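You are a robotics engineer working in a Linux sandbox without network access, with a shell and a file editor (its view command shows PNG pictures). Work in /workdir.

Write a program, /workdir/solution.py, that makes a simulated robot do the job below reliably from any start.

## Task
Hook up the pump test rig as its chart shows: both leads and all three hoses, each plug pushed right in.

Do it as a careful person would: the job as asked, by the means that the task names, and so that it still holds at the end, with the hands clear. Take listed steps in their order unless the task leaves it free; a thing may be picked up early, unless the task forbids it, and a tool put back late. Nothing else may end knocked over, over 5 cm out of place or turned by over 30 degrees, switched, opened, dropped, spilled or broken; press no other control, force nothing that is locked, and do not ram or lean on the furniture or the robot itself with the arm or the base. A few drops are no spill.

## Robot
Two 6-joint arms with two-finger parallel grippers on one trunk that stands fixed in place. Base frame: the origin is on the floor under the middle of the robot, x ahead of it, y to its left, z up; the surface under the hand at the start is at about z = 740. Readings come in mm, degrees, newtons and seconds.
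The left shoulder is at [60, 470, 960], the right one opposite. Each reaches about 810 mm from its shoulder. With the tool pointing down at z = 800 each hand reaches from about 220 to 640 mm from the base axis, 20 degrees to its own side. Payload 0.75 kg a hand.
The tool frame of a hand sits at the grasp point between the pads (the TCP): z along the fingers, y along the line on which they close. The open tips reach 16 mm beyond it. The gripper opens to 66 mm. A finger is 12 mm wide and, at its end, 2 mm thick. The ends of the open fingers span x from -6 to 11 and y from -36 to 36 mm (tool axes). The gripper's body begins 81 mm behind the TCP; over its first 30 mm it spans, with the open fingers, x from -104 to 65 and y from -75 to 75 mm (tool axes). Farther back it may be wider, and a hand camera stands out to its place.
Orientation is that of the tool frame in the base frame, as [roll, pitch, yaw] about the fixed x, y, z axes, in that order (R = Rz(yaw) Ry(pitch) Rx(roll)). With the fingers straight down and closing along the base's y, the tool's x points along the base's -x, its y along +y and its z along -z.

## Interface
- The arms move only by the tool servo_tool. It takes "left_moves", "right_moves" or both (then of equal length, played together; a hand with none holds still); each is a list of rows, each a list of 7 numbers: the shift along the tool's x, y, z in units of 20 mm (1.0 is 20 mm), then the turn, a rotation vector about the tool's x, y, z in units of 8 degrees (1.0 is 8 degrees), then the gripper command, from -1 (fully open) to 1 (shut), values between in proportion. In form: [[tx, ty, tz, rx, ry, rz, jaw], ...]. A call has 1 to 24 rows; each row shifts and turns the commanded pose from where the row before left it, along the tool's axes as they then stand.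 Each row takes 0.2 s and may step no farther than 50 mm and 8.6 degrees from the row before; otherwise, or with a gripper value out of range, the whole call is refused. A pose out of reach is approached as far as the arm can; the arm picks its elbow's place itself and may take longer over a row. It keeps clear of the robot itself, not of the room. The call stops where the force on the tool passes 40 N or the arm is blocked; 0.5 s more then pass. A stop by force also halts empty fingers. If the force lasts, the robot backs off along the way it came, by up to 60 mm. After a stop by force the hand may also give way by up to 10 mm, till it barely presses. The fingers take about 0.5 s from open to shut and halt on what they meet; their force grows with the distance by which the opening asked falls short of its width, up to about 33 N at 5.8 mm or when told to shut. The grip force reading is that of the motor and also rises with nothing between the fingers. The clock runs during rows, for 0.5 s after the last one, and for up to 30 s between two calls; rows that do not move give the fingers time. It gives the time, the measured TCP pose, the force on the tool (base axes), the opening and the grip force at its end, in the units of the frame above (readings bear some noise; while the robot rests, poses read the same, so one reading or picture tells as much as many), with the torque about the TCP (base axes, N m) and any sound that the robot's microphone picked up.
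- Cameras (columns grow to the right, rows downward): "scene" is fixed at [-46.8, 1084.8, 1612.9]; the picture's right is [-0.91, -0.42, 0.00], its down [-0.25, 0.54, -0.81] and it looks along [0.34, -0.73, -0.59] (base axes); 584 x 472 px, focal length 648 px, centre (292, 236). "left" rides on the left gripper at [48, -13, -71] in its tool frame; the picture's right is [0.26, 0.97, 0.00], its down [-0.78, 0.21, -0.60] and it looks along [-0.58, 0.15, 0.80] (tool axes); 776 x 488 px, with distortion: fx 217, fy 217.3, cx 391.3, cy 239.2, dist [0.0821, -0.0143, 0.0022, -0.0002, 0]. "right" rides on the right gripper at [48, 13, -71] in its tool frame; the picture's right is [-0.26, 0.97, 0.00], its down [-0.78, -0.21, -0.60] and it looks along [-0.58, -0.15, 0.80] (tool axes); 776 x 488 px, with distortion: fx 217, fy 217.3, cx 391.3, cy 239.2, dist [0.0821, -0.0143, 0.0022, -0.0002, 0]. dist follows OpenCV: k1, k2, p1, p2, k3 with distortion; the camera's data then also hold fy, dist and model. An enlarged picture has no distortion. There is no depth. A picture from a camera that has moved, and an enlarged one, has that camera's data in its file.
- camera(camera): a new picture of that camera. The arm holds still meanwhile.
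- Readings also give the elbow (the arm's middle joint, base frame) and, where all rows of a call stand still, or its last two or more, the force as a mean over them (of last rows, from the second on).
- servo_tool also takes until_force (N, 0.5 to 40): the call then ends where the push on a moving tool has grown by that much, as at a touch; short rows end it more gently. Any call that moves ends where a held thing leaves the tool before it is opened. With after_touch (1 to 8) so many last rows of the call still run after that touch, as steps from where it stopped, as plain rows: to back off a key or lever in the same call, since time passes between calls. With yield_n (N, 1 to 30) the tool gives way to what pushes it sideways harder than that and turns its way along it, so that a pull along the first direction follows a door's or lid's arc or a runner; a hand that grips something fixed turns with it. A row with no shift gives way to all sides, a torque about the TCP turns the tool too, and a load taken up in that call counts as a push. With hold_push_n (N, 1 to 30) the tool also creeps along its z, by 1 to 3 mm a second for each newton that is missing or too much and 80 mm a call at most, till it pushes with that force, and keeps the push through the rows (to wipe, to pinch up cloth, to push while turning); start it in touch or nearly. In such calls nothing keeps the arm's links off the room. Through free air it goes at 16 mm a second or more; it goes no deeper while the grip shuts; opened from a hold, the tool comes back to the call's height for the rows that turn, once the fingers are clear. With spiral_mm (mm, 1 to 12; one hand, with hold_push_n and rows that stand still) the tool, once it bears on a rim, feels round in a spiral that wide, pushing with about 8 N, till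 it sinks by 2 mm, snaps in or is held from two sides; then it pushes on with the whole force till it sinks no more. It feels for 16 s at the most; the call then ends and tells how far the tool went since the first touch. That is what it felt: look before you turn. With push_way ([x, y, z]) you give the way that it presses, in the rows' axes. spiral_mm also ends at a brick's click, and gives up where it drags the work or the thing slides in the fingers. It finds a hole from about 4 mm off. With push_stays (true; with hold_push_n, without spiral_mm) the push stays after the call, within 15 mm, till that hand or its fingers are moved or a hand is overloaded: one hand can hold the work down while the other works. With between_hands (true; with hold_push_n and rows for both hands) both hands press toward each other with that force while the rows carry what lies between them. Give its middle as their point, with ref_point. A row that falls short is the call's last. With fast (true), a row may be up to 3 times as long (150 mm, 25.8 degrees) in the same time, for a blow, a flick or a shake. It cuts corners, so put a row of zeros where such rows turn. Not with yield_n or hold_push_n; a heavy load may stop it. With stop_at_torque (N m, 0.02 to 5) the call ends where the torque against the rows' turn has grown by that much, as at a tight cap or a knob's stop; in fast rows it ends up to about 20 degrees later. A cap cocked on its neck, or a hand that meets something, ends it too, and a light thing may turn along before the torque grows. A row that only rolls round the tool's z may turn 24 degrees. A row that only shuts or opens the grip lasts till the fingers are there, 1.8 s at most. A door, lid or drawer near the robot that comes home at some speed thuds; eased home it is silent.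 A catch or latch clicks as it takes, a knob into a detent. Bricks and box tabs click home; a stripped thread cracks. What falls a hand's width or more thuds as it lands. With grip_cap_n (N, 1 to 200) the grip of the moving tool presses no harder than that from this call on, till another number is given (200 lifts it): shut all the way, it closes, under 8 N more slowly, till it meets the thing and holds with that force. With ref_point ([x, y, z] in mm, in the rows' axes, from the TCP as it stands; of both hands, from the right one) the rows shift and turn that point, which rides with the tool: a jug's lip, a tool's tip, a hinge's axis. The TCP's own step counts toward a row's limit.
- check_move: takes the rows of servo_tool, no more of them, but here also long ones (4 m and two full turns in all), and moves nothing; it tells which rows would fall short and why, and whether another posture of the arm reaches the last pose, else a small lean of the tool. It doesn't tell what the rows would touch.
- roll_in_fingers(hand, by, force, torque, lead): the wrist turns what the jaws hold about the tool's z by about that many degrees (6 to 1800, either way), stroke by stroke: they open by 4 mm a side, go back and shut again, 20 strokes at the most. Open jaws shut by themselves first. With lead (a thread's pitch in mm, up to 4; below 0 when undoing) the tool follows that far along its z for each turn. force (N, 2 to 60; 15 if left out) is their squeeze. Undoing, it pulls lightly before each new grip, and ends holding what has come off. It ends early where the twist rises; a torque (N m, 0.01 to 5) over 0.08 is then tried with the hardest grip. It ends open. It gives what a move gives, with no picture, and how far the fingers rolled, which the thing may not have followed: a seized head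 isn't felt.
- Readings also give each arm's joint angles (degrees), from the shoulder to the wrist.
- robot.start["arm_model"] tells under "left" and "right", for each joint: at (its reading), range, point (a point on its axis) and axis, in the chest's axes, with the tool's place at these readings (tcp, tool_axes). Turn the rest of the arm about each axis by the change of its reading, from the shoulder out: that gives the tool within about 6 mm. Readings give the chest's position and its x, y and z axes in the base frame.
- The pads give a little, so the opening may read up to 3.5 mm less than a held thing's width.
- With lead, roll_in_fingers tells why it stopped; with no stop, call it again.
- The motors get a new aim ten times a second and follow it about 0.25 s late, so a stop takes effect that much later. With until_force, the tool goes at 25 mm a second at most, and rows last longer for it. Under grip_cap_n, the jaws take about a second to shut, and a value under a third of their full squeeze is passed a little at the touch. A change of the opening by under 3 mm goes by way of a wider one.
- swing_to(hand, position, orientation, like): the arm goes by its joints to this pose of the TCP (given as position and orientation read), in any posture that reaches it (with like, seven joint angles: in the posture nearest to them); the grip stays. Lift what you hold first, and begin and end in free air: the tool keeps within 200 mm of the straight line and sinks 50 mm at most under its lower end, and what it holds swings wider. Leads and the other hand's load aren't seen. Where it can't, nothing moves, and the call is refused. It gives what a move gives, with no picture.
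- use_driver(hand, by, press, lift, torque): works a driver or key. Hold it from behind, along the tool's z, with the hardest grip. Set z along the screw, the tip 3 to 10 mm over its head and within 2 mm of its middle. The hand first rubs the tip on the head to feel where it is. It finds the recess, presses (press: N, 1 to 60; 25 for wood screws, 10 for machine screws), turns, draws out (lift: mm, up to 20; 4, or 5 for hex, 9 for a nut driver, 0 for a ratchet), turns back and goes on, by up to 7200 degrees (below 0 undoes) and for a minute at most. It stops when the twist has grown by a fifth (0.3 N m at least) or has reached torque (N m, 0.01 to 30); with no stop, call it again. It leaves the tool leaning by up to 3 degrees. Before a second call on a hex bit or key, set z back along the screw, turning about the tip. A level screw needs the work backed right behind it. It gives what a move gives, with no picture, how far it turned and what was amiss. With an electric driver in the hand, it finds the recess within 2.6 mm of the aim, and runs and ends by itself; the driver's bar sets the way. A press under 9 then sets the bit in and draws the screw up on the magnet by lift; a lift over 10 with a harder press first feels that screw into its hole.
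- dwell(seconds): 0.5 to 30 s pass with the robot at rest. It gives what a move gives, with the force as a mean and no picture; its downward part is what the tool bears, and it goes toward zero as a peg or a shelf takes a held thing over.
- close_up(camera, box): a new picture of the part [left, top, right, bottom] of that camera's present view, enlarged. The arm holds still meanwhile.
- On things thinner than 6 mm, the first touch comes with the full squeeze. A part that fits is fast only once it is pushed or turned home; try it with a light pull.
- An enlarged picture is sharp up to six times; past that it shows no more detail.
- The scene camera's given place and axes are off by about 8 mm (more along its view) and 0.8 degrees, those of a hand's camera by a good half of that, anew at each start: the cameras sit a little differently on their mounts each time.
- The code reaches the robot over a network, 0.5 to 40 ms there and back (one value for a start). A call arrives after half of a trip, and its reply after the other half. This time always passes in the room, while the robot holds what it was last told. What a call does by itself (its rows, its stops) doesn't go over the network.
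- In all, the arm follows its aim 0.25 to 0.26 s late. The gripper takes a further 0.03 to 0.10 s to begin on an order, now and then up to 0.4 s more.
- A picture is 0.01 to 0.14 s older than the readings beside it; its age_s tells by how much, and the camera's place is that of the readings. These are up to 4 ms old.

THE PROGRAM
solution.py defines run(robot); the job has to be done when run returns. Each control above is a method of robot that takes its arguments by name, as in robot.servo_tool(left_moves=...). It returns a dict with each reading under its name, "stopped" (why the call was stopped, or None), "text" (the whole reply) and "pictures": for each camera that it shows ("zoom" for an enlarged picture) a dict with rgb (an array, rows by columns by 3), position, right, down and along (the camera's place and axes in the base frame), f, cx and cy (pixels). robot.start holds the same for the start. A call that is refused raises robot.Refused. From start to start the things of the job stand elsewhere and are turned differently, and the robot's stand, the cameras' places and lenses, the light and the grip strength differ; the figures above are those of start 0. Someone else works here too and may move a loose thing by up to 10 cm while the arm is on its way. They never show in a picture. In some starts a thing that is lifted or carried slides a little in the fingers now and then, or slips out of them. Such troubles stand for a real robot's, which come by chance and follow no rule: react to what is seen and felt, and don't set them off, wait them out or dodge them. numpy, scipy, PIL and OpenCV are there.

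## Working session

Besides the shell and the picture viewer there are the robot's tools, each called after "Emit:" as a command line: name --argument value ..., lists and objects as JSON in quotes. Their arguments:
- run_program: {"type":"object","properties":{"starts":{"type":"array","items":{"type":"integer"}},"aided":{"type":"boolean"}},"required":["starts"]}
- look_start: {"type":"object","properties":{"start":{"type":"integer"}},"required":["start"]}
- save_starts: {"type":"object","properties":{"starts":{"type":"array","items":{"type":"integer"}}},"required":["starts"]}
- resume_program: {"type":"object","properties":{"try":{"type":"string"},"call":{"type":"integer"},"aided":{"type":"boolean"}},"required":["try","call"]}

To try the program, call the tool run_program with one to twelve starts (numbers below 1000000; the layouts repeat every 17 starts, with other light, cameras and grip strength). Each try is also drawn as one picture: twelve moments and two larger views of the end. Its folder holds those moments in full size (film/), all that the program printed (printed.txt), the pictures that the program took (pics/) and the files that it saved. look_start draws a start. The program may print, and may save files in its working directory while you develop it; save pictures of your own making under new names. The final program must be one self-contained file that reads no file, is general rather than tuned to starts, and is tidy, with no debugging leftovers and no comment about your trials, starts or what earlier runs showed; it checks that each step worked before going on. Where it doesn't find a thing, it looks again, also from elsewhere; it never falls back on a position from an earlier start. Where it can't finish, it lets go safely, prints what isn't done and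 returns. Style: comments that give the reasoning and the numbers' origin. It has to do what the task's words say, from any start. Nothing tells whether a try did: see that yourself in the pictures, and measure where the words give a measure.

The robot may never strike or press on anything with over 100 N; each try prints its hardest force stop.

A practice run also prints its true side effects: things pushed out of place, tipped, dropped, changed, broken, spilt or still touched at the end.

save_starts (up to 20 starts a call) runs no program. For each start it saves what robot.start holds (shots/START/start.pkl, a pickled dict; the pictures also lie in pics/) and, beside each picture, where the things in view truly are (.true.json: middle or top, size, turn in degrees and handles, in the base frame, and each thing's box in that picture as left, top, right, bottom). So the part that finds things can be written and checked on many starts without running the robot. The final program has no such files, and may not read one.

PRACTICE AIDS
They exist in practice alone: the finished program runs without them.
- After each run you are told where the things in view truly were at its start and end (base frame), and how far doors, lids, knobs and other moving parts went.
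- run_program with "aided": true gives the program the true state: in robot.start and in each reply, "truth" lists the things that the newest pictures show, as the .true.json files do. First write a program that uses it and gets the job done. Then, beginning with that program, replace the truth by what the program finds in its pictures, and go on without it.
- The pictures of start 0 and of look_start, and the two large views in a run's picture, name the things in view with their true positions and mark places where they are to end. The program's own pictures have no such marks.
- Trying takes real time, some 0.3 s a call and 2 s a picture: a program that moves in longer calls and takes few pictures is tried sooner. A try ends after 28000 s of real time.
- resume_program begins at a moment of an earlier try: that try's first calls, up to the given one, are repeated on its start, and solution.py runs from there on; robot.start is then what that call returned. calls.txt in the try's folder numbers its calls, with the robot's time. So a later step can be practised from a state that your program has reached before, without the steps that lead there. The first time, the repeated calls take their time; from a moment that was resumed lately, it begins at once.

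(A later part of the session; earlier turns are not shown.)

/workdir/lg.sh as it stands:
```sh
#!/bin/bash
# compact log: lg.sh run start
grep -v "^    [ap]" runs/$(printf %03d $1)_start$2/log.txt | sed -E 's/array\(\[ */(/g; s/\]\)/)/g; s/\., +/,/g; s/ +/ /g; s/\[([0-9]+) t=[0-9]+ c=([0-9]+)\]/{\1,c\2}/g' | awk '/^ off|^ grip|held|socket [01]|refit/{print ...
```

Emit:
run_program --starts '[8,9,10,11,14]' --aided true

```text
start 8: the program ran to its end; ended at 760 s after 483 calls; force stops 0; side effects: none; picture: runs/020_start8/film.png
truly, at the start (base frame, mm): red lead middle [269.0, 248.0, 743.0]; red power plug middle [389.0, 278.0, 748.0], turned -93.0 degrees; red power plug middle [386.0, 208.0, 748.0], turned -93.0 degrees; black lead middle [317.0, 102.0, 743.0]; black power plug middle [429.0, 154.0, 748.0], turned -82.0 degrees; black power plug middle [439.0, 85.0, 748.0], turned -82.0 degrees; blue hose middle [355.0, -3.0, 744.0]; blue hose plug middle [473.0, 38.0, 748.0], turned -87.0 degrees; blue hose plug middle [477.0, -32.0, 748.0], turned -87.0 degrees; yellow hose middle [317.0, -195.0, 744.0]; yellow hose plug middle [409.0, -110.0, 748.0], turned -63.0 degrees; yellow hose plug middle [440.0, -172.0, 748.0], turned -63.0 degrees; green hose middle [349.0, -362.0, 744.0]; green hose plug middle [447.0, -284.0, 748.0], turned -67.0 degrees; green hose plug middle [473.0, -348.0, 748.0], turned -67.0 degrees
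truly, at the end (base frame, mm): red lead middle [398.0, 245.0, 766.0]; red power plug middle [510.0, 318.0, 792.0], turned -90.0 degrees; red power plug middle [510.0, 168.0, 792.0], turned -90.0 degrees; black lead middle [400.0, 168.0, 767.0]; black power plug middle [510.0, 258.0, 792.0], turned -90.0 degrees; black power plug middle [510.0, 79.0, 792.0], turned -90.0 degrees; blue hose middle [398.0, -44.0, 766.0]; blue hose plug middle [512.0, 23.0, 792.0], turned -90.0 degrees; blue hose plug middle [512.0, -112.0, 792.0], turned -90.0 degrees; yellow hose middle [410.0, -146.0, 769.0]; yellow hose plug middle [512.0, -33.0, 792.0], turned -90.0 degrees; yellow hose plug middle [512.0, -270.0, 792.0], turned -90.0 degrees; green hose middle [398.0, -259.0, 768.0]; green hose plug middle [512.0, -182.0, 792.0], turned -90.0 degrees; green hose plug middle [512.0, -334.0, 792.0], turned -90.0 degrees; cell pack middle [320.0, -455.0, 748.0], turned 0.0 degrees
All ten plugs are seen right in. missed 0 relay 0 door 3 press 1 stops 1 heard [] calls 483 ['at PUMP OUT: stopped in row 2 (right hand): the arm was blocked; the commanded p']

start 9: the program ran to its end; ended at 693 s after 443 calls; force stops 0; side effects: none; picture: runs/020_start9/film.png
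truly, at the start (base frame, mm): red lead middle [350.0, 291.0, 743.0]; red power plug middle [468.0, 328.0, 748.0], turned -89.0 degrees; red power plug middle [470.0, 258.0, 748.0], turned -89.0 degrees; black lead middle [281.0, 217.0, 743.0]; black power plug middle [403.0, 231.0, 748.0], turned -100.0 degrees; black power plug middle [392.0, 162.0, 748.0], turned -100.0 degrees; blue hose middle [305.0, 111.0, 744.0]; blue hose plug middle [430.0, 101.0, 748.0], turned -111.0 degrees; blue hose plug middle [405.0, 36.0, 748.0], turned -111.0 degrees; yellow hose middle [260.0, -132.0, 744.0]; yellow hose plug middle [367.0, -67.0, 748.0], turned -75.0 degrees; yellow hose plug middle [385.0, -134.0, 748.0], turned -75.0 degrees; green hose middle [311.0, -305.0, 744.0]; green hose plug middle [396.0, -212.0, 748.0], turned -59.0 degrees; green hose plug middle [432.0, -272.0, 748.0], turned -59.0 degrees; cell pack middle [320.0, -405.0, 748.0], turned 0.0 degrees
truly, at the end (base frame, mm): red lead middle [398.0, 296.0, 766.0]; red power plug middle [510.0, 368.0, 792.0], turned -90.0 degrees; red power plug middle [510.0, 218.0, 792.0], turned -90.0 degrees; black lead middle [401.0, 212.0, 764.0]; black power plug middle [509.0, 308.0, 791.0], turned -89.0 degrees; black power plug middle [510.0, 129.0, 792.0], turned -90.0 degrees; blue hose middle [397.0, 4.0, 768.0]; blue hose plug middle [512.0, 73.0, 792.0], turned -90.0 degrees; blue hose plug middle [512.0, -62.0, 792.0], turned -90.0 degrees; yellow hose middle [409.0, -101.0, 767.0]; yellow hose plug middle [512.0, 17.0, 792.0], turned -89.0 degrees; yellow hose plug middle [512.0, -220.0, 792.0], turned -90.0 degrees; green hose middle [398.0, -209.0, 767.0]; green hose plug middle [512.0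, -132.0, 792.0], turned -90.0 degrees; green hose plug middle [512.0, -284.0, 792.0], turned -90.0 degrees; cell pack middle [320.0, -405.0, 748.0], turned 0.0 degrees
All ten plugs are seen right in. missed 0 relay 0 door 3 press 1 stops 0 heard [] calls 443 []

start 10: the program ran to its end; ended at 667 s after 433 calls; force stops 0; side effects: none; picture: runs/020_start10/film.png
truly, at the start (base frame, mm): red lead middle [337.0, 357.0, 743.0]; red power plug middle [460.0, 339.0, 748.0], turned -115.0 degrees; red power plug middle [430.0, 275.0, 748.0], turned -115.0 degrees; black lead middle [324.0, 102.0, 743.0]; black power plug middle [431.0, 164.0, 748.0], turned -76.0 degrees; black power plug middle [448.0, 97.0, 748.0], turned -76.0 degrees; blue hose middle [349.0, -16.0, 744.0]; blue hose plug middle [471.0, 11.0, 748.0], turned -94.0 degrees; blue hose plug middle [466.0, -59.0, 748.0], turned -94.0 degrees; yellow hose middle [305.0, -205.0, 744.0]; yellow hose plug middle [383.0, -107.0, 748.0], turned -55.0 degrees; yellow hose plug middle [424.0, -165.0, 748.0], turned -55.0 degrees; green hose middle [272.0, -204.0, 748.0]; green hose plug middle [390.0, -248.0, 749.0], turned -129.0 degrees; green hose plug middle [346.0, -306.0, 749.0], turned -125.0 degrees
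truly, at the end (base frame, mm): red lead middle [397.0, 244.0, 766.0]; red power plug middle [509.0, 318.0, 791.0], turned -90.0 degrees; red power plug middle [510.0, 168.0, 792.0], turned -90.0 degrees; black lead middle [401.0, 167.0, 766.0]; black power plug middle [510.0, 258.0, 792.0], turned -89.0 degrees; black power plug middle [510.0, 79.0, 792.0], turned -89.0 degrees; blue hose middle [397.0, -42.0, 766.0]; blue hose plug middle [512.0, 23.0, 792.0], turned -90.0 degrees; blue hose plug middle [512.0, -112.0, 792.0], turned -91.0 degrees; yellow hose middle [408.0, -149.0, 768.0]; yellow hose plug middle [512.0, -33.0, 791.0], turned -90.0 degrees; yellow hose plug middle [512.0, -270.0, 792.0], turned -90.0 degrees; green hose middle [398.0, -259.0, 767.0]; green hose plug middle [512.0, -182.0, 792.0], turned -90.0 degrees; green hose plug middle [512.0, -334.0, 792.0], turned -90.0 degrees; cell pack middle [320.0, -455.0, 748.0], turned 0.0 degrees
All ten plugs are seen right in. missed 0 relay 0 door 2 press 1 stops 0 heard [] calls 433 []

start 11: the program ran to its end; ended at 1161 s after 700 calls; force stops 0; side effects: none; picture: runs/020_start11/film.png
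truly, at the start (base frame, mm): red lead middle [322.0, 355.0, 743.0]; red power plug middle [435.0, 404.0, 748.0], turned -83.0 degrees; red power plug middle [444.0, 335.0, 748.0], turned -83.0 degrees; black lead middle [357.0, 167.0, 743.0]; black power plug middle [442.0, 258.0, 748.0], turned -59.0 degrees; black power plug middle [477.0, 198.0, 748.0], turned -59.0 degrees; blue hose middle [326.0, 55.0, 744.0]; blue hose plug middle [421.0, 137.0, 748.0], turned -66.0 degrees; blue hose plug middle [450.0, 73.0, 748.0], turned -66.0 degrees; yellow hose middle [317.0, -67.0, 744.0]; yellow hose plug middle [432.0, -18.0, 748.0], turned -83.0 degrees; yellow hose plug middle [440.0, -87.0, 748.0], turned -83.0 degrees; green hose middle [348.0, -166.0, 744.0]; green hose plug middle [472.0, -177.0, 748.0], turned -111.0 degrees; green hose plug middle [447.0, -242.0, 748.0], turned -111.0 degrees; cell pack middle [320.0, -355.0, 748.0], turned 0.0 degrees
truly, at the end (base frame, mm): red lead middle [398.0, 346.0, 767.0]; red power plug middle [510.0, 418.0, 792.0], turned -90.0 degrees; red power plug middle [510.0, 268.0, 792.0], turned -90.0 degrees; black lead middle [400.0, 269.0, 766.0]; black power plug middle [510.0, 358.0, 792.0], turned -90.0 degrees; blue hose middle [397.0, 56.0, 768.0]; blue hose plug middle [512.0, 123.0, 792.0], turned -90.0 degrees; blue hose plug middle [512.0, -12.0, 792.0], turned -90.0 degrees; yellow hose middle [410.0, -53.0, 766.0]; yellow hose plug middle [512.0, 67.0, 792.0], turned -90.0 degrees; yellow hose plug middle [512.0, -170.0, 792.0], turned -90.0 degrees; green hose middle [377.0, -204.0, 756.0]; green hose plug middle [473.0, -176.0, 748.0], turned -107.0 degrees; green hose plug middle [512.0, -234.0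, 792.0], turned -90.0 degrees; brown spares box right front ear middle [280.0, -521.0, 741.0], turned to -0.0 degrees (shut 90.0, open 0.0); cell pack middle [320.0, -355.0, 748.0], turned 0.0 degrees
truly, parts that move: brown spares box right front ear turns from 90 (shut) to 0 (open) degrees: -0 at the start, -0 to -0 on the way, -0 at the end
Not done: green in TANK RETURN missed 0 relay 0 door 10 press 0 stops 0 heard [] calls 700 ["with the green cable: the plug doesn't show where it was seen", "with the green cable: the plug doesn't show where it was seen", "with the green cable: the plug doesn't show where it was seen", "with the green cable: the plug doesn't show where it was seen", "with the green cable: the plug doesn't show where it was seen", "with the green cable: the plug doesn't show where it was seen", "with the green cable: the plug doesn't show where it was seen", "with the green cable: the plug doesn't show where it was seen"]

start 14: the program ran to its end; ended at 689 s after 439 calls; force stops 0; side effects: none; picture: runs/020_start14/film.png
truly, at the start (base frame, mm): red lead middle [357.0, 363.0, 743.0]; red power plug middle [480.0, 369.0, 748.0], turned -104.0 degrees; red power plug middle [464.0, 301.0, 748.0], turned -104.0 degrees; black lead middle [359.0, 166.0, 743.0]; black power plug middle [481.0, 184.0, 748.0], turned -98.0 degrees; black power plug middle [472.0, 115.0, 748.0], turned -98.0 degrees; blue hose middle [334.0, 67.0, 744.0]; blue hose plug middle [458.0, 49.0, 748.0], turned -114.0 degrees; blue hose plug middle [429.0, -15.0, 748.0], turned -114.0 degrees; yellow hose middle [290.0, -183.0, 744.0]; yellow hose plug middle [397.0, -109.0, 748.0], turned -66.0 degrees; yellow hose plug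 middle [412.0, -180.0, 748.0], turned -68.0 degrees; green hose middle [304.0, -299.0, 744.0]; green hose plug middle [421.0, -245.0, 748.0], turned -79.0 degrees; green hose plug middle [425.0, -315.0, 748.0], turned -80.0 degrees
truly, at the end (base frame, mm): red lead middle [397.0, 294.0, 765.0]; red power plug middle [510.0, 368.0, 792.0], turned -90.0 degrees; red power plug middle [509.0, 218.0, 791.0], turned -90.0 degrees; black lead middle [400.0, 218.0, 767.0]; black power plug middle [510.0, 308.0, 792.0], turned -90.0 degrees; black power plug middle [510.0, 129.0, 792.0], turned -90.0 degrees; blue hose middle [397.0, 8.0, 766.0]; blue hose plug middle [512.0, 73.0, 792.0], turned -90.0 degrees; blue hose plug middle [512.0, -62.0, 792.0], turned -90.0 degrees; yellow hose middle [408.0, -101.0, 770.0]; yellow hose plug middle [512.0, 17.0, 792.0], turned -89.0 degrees; yellow hose plug middle [512.0, -220.0, 792.0], turned -90.0 degrees; green hose middle [398.0, -210.0, 768.0]; green hose plug middle [512.0, -132.0, 792.0], turned -89.0 degrees; green hose plug middle [512.0, -284.0, 792.0], turned -90.0 degrees; cell pack middle [320.0, -405.0, 748.0], turned 0.0 degrees
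All ten plugs are seen right in. missed 0 relay 0 door 2 press 1 stops 0 heard [] calls 439 []
```

```bash
cd /workdir && ./lg.sh 20 11 170 | grep -v "inspect.* -\?0\.[0-4]" | grep -B1 -A1 "DOOR\|Setback" | head -30; echo; ./lg.sh 20 8 420 | grep -v "inspect.* -\?0\.[0-4]" | grep -A1 "DOOR\|Setback\|STOPPED\|PRESS"; for s in 9 10 14; do ./lg.sh 20 $s 250 | grep -B1 "DOOR\|PRESS" | grep -v '^--'; done
```

```text
{28,c130}red [(0.88, (-66,155,-43.), 6)]
== red SUPPLY OUT 7.2 left 10 35 10 DOOR -20  |{29,c132} refit 1.0 [ 0.3 0.2 1.1 -0. 0.5 0.2] 747.9 | off [0.8 0.1 0.3] [-1.8 -0.6 1.6] | grip 15.2 |{30,c140} held 0.73 [
{32,c164}yellow [(0.88, (-80,-196,-44.), 7), (0.88, (-71,-265,-44.), 7)]
--
{44,c279}{45,c281}{46,c283}blue [(0.61, (-57,-112,-42.), 6)]
== blue TANK FEED 9.0 left 0 30 -20 DOOR 20  |{47,c285} refit 0.88 [ 1.7 1.1 -1.1 -0. 0.7 0.4] 747.1 | off [-0.5 -1.8 1.1] [-3.2 4.7 2.3] | grip 17.7 |{48,c293} held 0.88
{50,c321}green [(0.87, (-41,-361,-43.), -21), (0.81, (-66,-426,-44.), -21)]
--
{54,c358}{55,c360}{56,c362}{57,c364}green [(0.86, (-39,-359,-45.), -18)]
== green TANK RETURN 12.0 right 0 30 0 DOOR -20  |{58,c366} refit 0.0 [ 0.9 -1.3 0.6 0. 0.1 0.5] 745.6
Setback with the green cable: the plug doesn't show where it was seen
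{59,c371}{60,c373}{61,c375}{62,c377}green [(0.71, (-39,-359,-45.), -18)]
== green TANK RETURN 12.0 right 0 30 0 DOOR -20  |{63,c379} refit 0.0 [ 0.6 -1.2 0.1 0. -0.2 0.7] 745.7
Setback with the green cable: the plug doesn't show where it was seen
{78,c401}{79,c401}inspect TANK RETURN None
--
{86,c409}{87,c411}{88,c413}{89,c415}{90,c417}{91,c421}{92,c423}{93,c425}{94,c427}{95,c429}{96,c431}{97,c433}{98,c435}{99,c437}green [(0.56, (-39,-360,-45.), -18)]
== green TANK RETURN 12.0 right 0 30 0 DOOR -20  |{100,c440} refit 0.0 [ 0.4 -0.8 -0.1 -0. 0.7 0.9] 745.5
Setback with the green cable: the plug doesn't show where it was seen
{101,c445}{102,c447}{103,c449}{104,c451}{105,c453}{106,c457}{107,c459}{108,c461}{109,c463}{110,c465}{111,c467}{112,c469}{113,c471}{114,c473}green [(0.42, (-39,-359,-45.),
== green TANK RETURN 12.0 right 0 30 0 DOOR -20  |{115,c476} refit 0.0 [ 0.7 -1.4 0.7 0. 0.3 0.1] 745.8
Setback with the green cable: the plug doesn't show where it was seen
{130,c498}{131,c498}inspect TANK RETURN None
--
{138,c506}{139,c508}{140,c510}{141,c512}{142,c514}{143,c518}{144,c520}{145,c522}{146,c524}{147,c526}{148,c528}{149,c530}{150,c532}{151,c534}green [(0.26, (-39,-359,-45.),
== green TANK RETURN 12.0 right 0 30 0 DOOR -20  |{152,c537} refit 0.0 [ 0.7 -1.2 0.8 0. 0.1 0.8] 745.8
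Setback with the green cable: the plug doesn't show where it was seen
{153,c542}{154,c544}{155,c546}{156,c548}{157,c550}{158,c554}{159,c556}{160,c558}{161,c560}{162,c562}{163,c564}{164,c566}{165,c568}{166,c570}green [(0.12, (-39,-359,-45.),
== green TANK RETURN 12.0 right 0 30 0 DOOR -20  |{167,c573} refit 0.0 [ 0.7 -1.3 0.6 0. 0.4 0.5] 745.6
Setback with the green cable: the plug doesn't show where it was seen

== black TIMER OUT 10.5 left 0 30 10 DOOR -20  |{29,c136} refit 0.95 [ 1.7 -0.3 -0.5 0. -2.3 0.1] 746.4 | off [0.2 0.1 1.3] [-0.7 -0.1 1.6] | grip 16.3 |{30,c144} held 1.0 [-0.6 0.2 1.7 -0. 2.3 0.1] 16.2 |{31,c145} socket 0.75 [ 1.1 0.6 -0.3]
{32,c169}yellow [(0.88, (-72,-247,-44.), 27), (0.87, (-103,-184,-44.), 26)]
--
== blue TANK FEED 11.2 right 0 35 0 DOOR -45  |{51,c299} refit 1.0 [ 0.3 -2.1 -0.4 0. 1.8 -1.1] 748.1 | off [ 5.1 -2. 13.1] [-15. -19.4 15.4] | off [ 6. 1.1 10.8] [ -9.9 -17.3 20.8] | off [ 1.8 2.5 -2.4] [-2.7 -9.3 15.8] | grip 18.2 |{52,c309} held 0.96 [ 2.4 -0.1 3.3 -0. -6.1 -0.2] 18.2 |{53,c311} held 0.95 [-0. -0. -0.1 -0. -0.1 -0. ] 18.2 |{54,c312} socket 0.5 [ 0.5 -1.5 -0.1]
{55,c338}green [(0.88, (-66,-360,-44.), 22), (0.88, (-40,-424,-44.), 23)]
--
== green TANK RETURN 4.3 right -20 40 0 DOOR -10  |{60,c381} refit 1.0 [ 0.3 0.4 1.6 0. 2.7 -1. ] 750.2 | off [1.2 1.1 1.8] [1. 0.7 1.2] | grip 16.1 |{61,c389} held 0.7 [ 2.5 -0.1 -0.5 0. 2.7 -0.3] 16.1 |{62,c390} socket 0.5 [ 0.6 -1.1 0.6]
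{73,c428}{74,c428}inspect PUMP OUT 2.4
== PRESS yellow PUMP OUT 11.9 right 30 0 |{75,c433} refit 1.0 [ 2.1 -1.8 -2. -0. -0.2 -0.7] 789.8 | off [ 0.5 -0. 2. ] [0. 0.1 1.4] | grip 16.1
STOPPED 447 stopped in row 2 (right hand): the arm was blocked; the commanded pose is now the measured one
Setback at PUMP OUT: stopped in row 2 (right hand): the arm was blocked; the commanded pose is now the measured one
{98,c477}{99,c477}inspect TANK RETURN -0.52
{24,c99}red [(0.88, (-40,130,-45.), 2), (0.88, (-42,201,-45.), 2)]
== red TIMER IN 4.4 left 10 35 20 DOOR 10  |{25,c101} refit 1.0 [ 0.7 -0.4 1.1 -0. -0.1 -0.6] 747.6 | off [ 2.3 -2.2 3.5] [-1.6 2.9 4.9] | off [-0.3 -2.5 -0.5] [-0.4 -0.3 5.8] | grip 15.0 |{26,c110} held 0.69 [-0. -0.2 0.1 0. 0.1 -0.8] 15.0 |{27,c111
{44,c287}blue [(0.88, (-78,-21,-44.), 32)]
== blue PUMP IN 12.0 left 0 30 0 DOOR -5  |{45,c289} refit 1.0 [ 1. 0.5 -0.2 -0. 0.5 -0.2] 746.9 | off [0.9 0.3 2.6] [0.1 0.7 1.6] | grip 16.0 |{46,c297} held 0.8 [-0.6 0.1 2.3 -0. 0.1 0.1] 16.0 |{47,c298} socket 0.82 [ 0.9 1.3 -0.3]
{52,c364}green [(0.88, (-119,-331,-44.), 34)]
== green TANK RETURN -0.0 right -20 35 0 DOOR -5  |{53,c366} refit 1.0 [ 0.6 0.2 2.1 0. -0.2 0.6] 748.1 | off [3.2 0.1 2.2] [-1. -0.8 1.2] | off [ 0.5 -0.3 0.4] [-0.1 0.2 -0.1] | grip 16.0 |{54,c376} held 0.84 [ 0.5 -0.7 0.6 0. 0.8 -1.3] 16.0 |{55,c3
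{58,c406}{59,c406}inspect TIMER OUT 2.06
== PRESS black TIMER OUT 10.5 left 30 10 |{60,c408} refit 0.96 [ 1.4 0.8 -0.8 0. -2.1 1.8] 790.4 | off [-0.6 0.6 -1.3] [-0.2 0.2 0.5] | grip 15.2
{44,c280}blue [(0.88, (-44,-140,-45.), -4)]
== blue TANK FEED 12.0 right 0 30 0 DOOR -30  |{45,c282} refit 0.81 [-0. 0.3 0.6 0. -0.7 0.6] 748.3 | off [4. 2. 8.6] [-1.4 -3.7 5.7] | off [2.5 0.5 1.4] [ 1. -1.8 6.8] | grip 16.0 |{46,c291} held 0.84 [-0.6 0.2 4.5 0. -1.7 0.7] 15.9 |{47,c293} held 
{53,c356}green [(0.62, (-92,-313,-41.), 15)]
== green TANK RETURN 7.0 right -20 30 0 DOOR -40  |{54,c358} refit 0.77 [ 0.9 -0.2 -1.7 0. 1. -1. ] 749.4 | off [0.3 0.9 1.4] [-1.1 -2.1 2.1] | grip 15.9 |{55,c366} held 0.78 [ 0.8 -0.4 1.6 0. 0.5 -1.1] 15.9 |{56,c367} socket 0.5 [ 0.6 -0.7 0.2]
{67,c403}{68,c403}inspect PUMP OUT 0.99
== PRESS yellow PUMP OUT 12.0 right 30 0 |{69,c408} refit 1.0 [ 1.6 0. -0.8 0. -0.9 0.2] 791.4 | off [-0.5 -0.6 -0.6] [-0.9 -0.6 1.4] | grip 15.9
{44,c289}yellow [(0.88, (-115,-232,-44.), 26)]
== yellow PUMP OUT 4.5 right -10 40 10 DOOR 5  |{45,c291} refit 0.99 [-1.3 0.6 0.9 0. 1.6 -0.3] 748.5 | off [1.3 0.8 1.3] [-2. -1.5 1.6] | grip 16.1 |{46,c299} held 0.88 [-0.5 -0.3 0.3 -0. -0.3 -1.1] 16.1 |{47,c300} socket 1.0 [ 2.3 -0.6 1.1]
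{52,c362}green [(0.88, (-90,-369,-43.), 8)]
== green TANK RETURN 8.8 right -10 35 0 DOOR 10  |{53,c364} refit 1.0 [-1.3 -0.2 1. 0. 0. 0.3] 749.8 | off [ 0.1 -1. 1.9] [0. 1.3 1.6] | grip 17.9 |{54,c372} held 0.9 [ 0.5 -0.5 2. -0. -0.1 -1.2] 17.5 |{55,c373} socket 0.5 [ 0.9 -0.9 1.3]
{60,c405}{61,c405}inspect SUPPLY OUT 1.26
== PRESS red SUPPLY OUT 12.0 left 30 0 |{62,c407} refit 1.0 [ 0.6 0.3 1. -0. -3.9 -0.2] 795.0 | off [-0.1 -0.2 -0.2] [-2.5 2.3 1.4] | grip 14.9
```

```bash
cd /workdir && ls && wc -l src/* && cat build.sh && cat src/0_head.py src/a_geometry.py
```

```text
__pycache__
ba1.py
ba2.py
build.sh
dev.py
dv.py
e1.py
e2.py
e3.py
e4.py
e5.py
ed.py
fm.py
fm2.py
geo.py
ja.py
kin.py
kk.py
kk2.py
kk3.py
lay.py
lay2.py
lg.sh
lib0.py
mont.py
pics
pl.py
pl2.py
pl3.py
pm.py
rf.py
runs
sc1.py
sc2.py
sh.py
shots
solution.py
src
start0
t1.py
t10.py
t11.py
t2.py
t3.py
t4.py
t5.py
t6.py
t7.py
t8.py
t9.py
tmp
x_dev.py
x_fr.py
x_ins.py
x_k.py
x_survey.py
x_u.py
    7 src/0_head.py
  219 src/a_geometry.py
  340 src/b_things.py
  205 src/c_arm.py
  178 src/d_plan.py
  427 src/e_job.py
 1376 total
#!/bin/bash
# usage: build.sh [extra files]; without extras the trace lines are left out
cd /workdir
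if [ $# = 0 ]; then cat src/[0a-z]_*.py | grep -v "^ *trace(" > solution.py; else cat src/[0a-z]_*.py "$@" > solution.py; fi
python3 -m py_compile solution.py
import collections
import itertools

import cv2
import numpy as np
from scipy.spatial.transform import Rotation

# ------------------------------------------------------------------------------- geometry

def rot(vector):
    """Rotation matrix of a rotation vector in degrees."""
    return cv2.Rodrigues(np.radians(np.asarray(vector, float)))[0]


def rotvec(matrix):
    return Rotation.from_matrix(matrix).as_rotvec(degrees=True)


def rx(angle):
    return rot([angle, 0, 0])


def ry(angle):
    return rot([0, angle, 0])


def rz(angle):
    return rot([0, 0, angle])


def frame(axes=np.eye(3), origin=(0, 0, 0)):
    pose = np.eye(4)
    pose[:3, :3], pose[:3, 3] = axes, origin
    return pose


def shift(x=0.0, y=0.0, z=0.0):
    return frame(origin=(x, y, z))


def nudge(six):
    """The pose of a shift (mm) followed by a rotation vector (degrees)."""
    return frame(rot(six[3:]), six[:3])


def six_of(pose):
    return np.r_[pose[:3, 3], rotvec(pose[:3, :3])]


def inv(pose):
    return frame(pose[:3, :3].T, -pose[:3, :3].T @ pose[:3, 3])


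def apply(pose, points):
    return np.asarray(points, float) @ pose[:3, :3].T + pose[:3, 3]


def unit(vectors):
    return vectors / (np.linalg.norm(vectors, axis=-1, keepdims=True) + 1e-12)


def heading(pose):
    return np.degrees(np.arctan2(pose[1, 0], pose[0, 0]))


def slopes(function, x, step=0.01):
    """A function's value at x and its Jacobian there."""
    value = function(x)
    return value, np.stack([(function(x + e) - value) / step for e in np.eye(len(x)) * step], -1)


class View:
    """One picture with its lens.

    given is the camera's pose as the robot reads it; pose is the same once it is corrected.
    """

    def __init__(self, picture):
        self.rgb = picture["rgb"].astype(np.float32)
        self.grey = self.rgb.mean(2)
        self.size = np.array(self.grey.shape[::-1])
        self.focal = np.array([picture["f"], picture.get("fy", picture["f"])])
        self.centre = np.array([picture["cx"], picture["cy"]])
        self.dist = np.array(picture.get("dist", np.zeros(5)), float)
        axes = np.stack([picture["right"], picture["down"], picture["along"]], 1)
        self.given = frame(Rotation.from_matrix(axes).as_matrix(), picture["position"])
        self.pose = self.given

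    def see(self, points):
        """Where points, given in the base frame, appear."""
        return self.pixels(apply(inv(self.pose), points))

    def pixels(self, points):
        """Where points, given in the camera's axes, appear."""
        depth = np.maximum(points[..., 2], 1.0)
        x, y = points[..., 0] / depth, points[..., 1] / depth
        r2 = np.minimum(x * x + y * y, 5.0)  # the lens polynomial folds back beyond this
        k1, k2, p1, p2, k3 = self.dist
        gain = 1 + r2 * (k1 + r2 * (k2 + r2 * k3))
        return self.centre + self.focal * np.stack(
            [x * gain + 2 * p1 * x * y + p2 * (r2 + 2 * x * x),
             y * gain + 2 * p2 * x * y + p1 * (r2 + 2 * y * y)], -1)

    def rays(self, pixels):
        """Unit directions, in the camera's axes, along which pixels look."""
        pixels = np.asarray(pixels, float)
        rays = np.ones(pixels.shape[:-1] + (3,))
        rays[..., :2] = (pixels - self.centre) / self.focal
        for _ in range(15):
            rays[..., :2] += 0.8 * (pixels - self.pixels(rays)) / self.focal
        return unit(rays)

    def shows(self, pixels, margin=2):
        return np.all((pixels > margin) & (pixels < self.size - 1 - margin), axis=-1)


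CONTRAST = 8.0  # the step in grey levels that counts as a clear edge, some three times the grain


def sample(image, pixels):
    """Interpolated image values at pixel positions of any shape."""
    grid = np.asarray(pixels, np.float32).reshape(len(pixels), -1, 2)
    values = cv2.remap(image, grid, None, cv2.INTER_LINEAR, borderMode=cv2.BORDER_REPLICATE)
    return values.reshape(np.shape(pixels)[:-1] + image.shape[2:])


def hull_of(pixels):
    return cv2.convexHull(pixels.astype(np.float32), returnPoints=False)[:, 0]


def outside_by(polygon_points, pixels):
    """How far pixels lie outside the convex hull of other pixels (below 0: inside)."""
    corners = polygon_points[hull_of(polygon_points)]
    normals = unit(np.roll(corners, -1, 0) - corners)[:, ::-1] * [1, -1]
    return (pixels @ normals.T - (corners * normals).sum(1)).max(-1)


def outline(view, pose, solid, count):
    """Points evenly spread round a convex solid's silhouette, with their outward normals."""
    pixels = view.pixels(apply(pose, solid))
    first = hull_of(pixels)
    second = np.roll(first, -1)
    sides = pixels[second] - pixels[first]
    lengths = np.linalg.norm(sides, axis=1)
    ends = np.cumsum(lengths)
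    at = (np.arange(count) + 0.5) / count * ends[-1]
    side = np.searchsorted(ends, at)
    share = (1 - (ends[side] - at) / lengths[side])[:, None]
    points = solid[first[side]] * (1 - share) + solid[second[side]] * share
    return points, unit(sides[side])[:, ::-1] * [1, -1]


def find_edges(image, pixels, normals, reach):
    """For each point, the offset along its normal to where the image falls most, and the fall."""
    offsets = np.linspace(-1.25 * reach, 1.25 * reach, 41)
    across = np.linspace(-1, 1, 3) * max(1.0, reach / 6)
    spots = (pixels[:, None, None] + offsets[:, None, None] * normals[:, None, None]
             + across[:, None] * (normals[:, ::-1] * [1, -1])[:, None, None])
    profile = sample(image, spots).mean(2)
    gap = int(np.clip(round(1.0 / (offsets[1] - offsets[0])), 2, 6))
    fall = np.maximum(profile[:, :-2 * gap] - profile[:, 2 * gap:], 0)
    offsets = offsets[gap:-gap]
    # The square root lets a fair edge near the expected place beat a strong one far from it.
    best = (np.sqrt(fall) * np.exp(-0.7 * (offsets / reach) ** 2)).argmax(1)
    near = np.abs(np.arange(len(offsets)) - best[:, None]) <= gap + 1
    peak = (fall * near).max(1)
    weight = np.maximum(fall - 0.6 * peak[:, None], 0) * near + 1e-9
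    return (weight * offsets).sum(1) / weight.sum(1), peak


def fit_pose(view, image, expected, spread, marks, reaches, start=None):
    """Moves a model till its edges lie on the picture's.

    expected is the model's likely pose in the camera's axes and spread its uncertainty along
    and about the model's own axes; marks(pose) gives the visible edge points and normals.
    The search narrows through the given reaches (px). Returns the pose, and the share of the
    points that have a clear edge where the model puts them.
    """
    x = np.zeros(6) if start is None else six_of(inv(expected) @ start)
    stiffness = np.diag(1 / np.square(spread, dtype=float))
    support = 0.0
    for reach in reaches:
        points, normals = marks(expected @ nudge(x))
        pixels = view.pixels(apply(expected @ nudge(x), points))
        seen = view.shows(pixels)
        if seen.sum() < 8:
            return expected @ nudge(x), 0.0
        points, normals, pixels = points[seen], normals[seen], pixels[seen]
        offset, fall = find_edges(image, pixels, normals, reach)
        clear = np.minimum(fall / CONTRAST, 1) ** 2
        _, jacobian = slopes(
            lambda y: (view.pixels(apply(expected @ nudge(y), points)) * normals).sum(1), x)
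        move = np.zeros(6)
        for scale in reach * np.array([0.7, 0.5, 0.35, 0.3, 0.3]):
            # Neighbouring points err together, so all of them count as twenty measurements.
            weight = clear / (1 + ((offset - jacobian @ move) / scale) ** 2) ** 2
            weighted = jacobian.T * weight * 20 / len(points) / scale ** 2
            move = np.linalg.solve(weighted @ jacobian + stiffness,
                                   weighted @ offset - stiffness @ x)
        x = x + move
        support = np.mean(clear * (np.abs(offset - jacobian @ move) < 0.4 * reach))
    return expected @ nudge(x), support


def best_matches(view, image, poses, marks, reach, keep=1, blur=None):
    """Slides the outline of each pose over the picture; returns the poses that fit best."""
    blur = max(1.0, blur or reach / 20)
    smooth = cv2.GaussianBlur(image, (0, 0), blur)
    gradient = np.dstack(np.gradient(smooth)[::-1]) * 2.5 * blur / CONTRAST
    steps = np.arange(-reach, reach + 1, max(1.0, blur))
    slides = np.stack(np.meshgrid(steps, steps), -1).reshape(-1, 2)
    found = []
    for pose in poses:
        points, normals = marks(pose)
        if len(points) < 8:
            continue
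        points = apply(pose, points)
        local = sample(gradient, view.pixels(points)[:, None] + slides)
        fall = -(local * normals[:, None]).sum(2)
        size = np.linalg.norm(local, axis=2)
        # Edges count by how well they line up, not by strength, so clutter can't outvote.
        score = (np.maximum(fall, 0) ** 3 / (size ** 3 + 0.5)).mean(0)
        middle = points.mean(0)
        ray = view.rays(view.pixels(middle) + slides[score.argmax()])
        found.append((score.max(), shift(*(ray * np.linalg.norm(middle) - middle)) @ pose))
    return [pose for _, pose in sorted(found, key=lambda item: -item[0])[:keep]]
```

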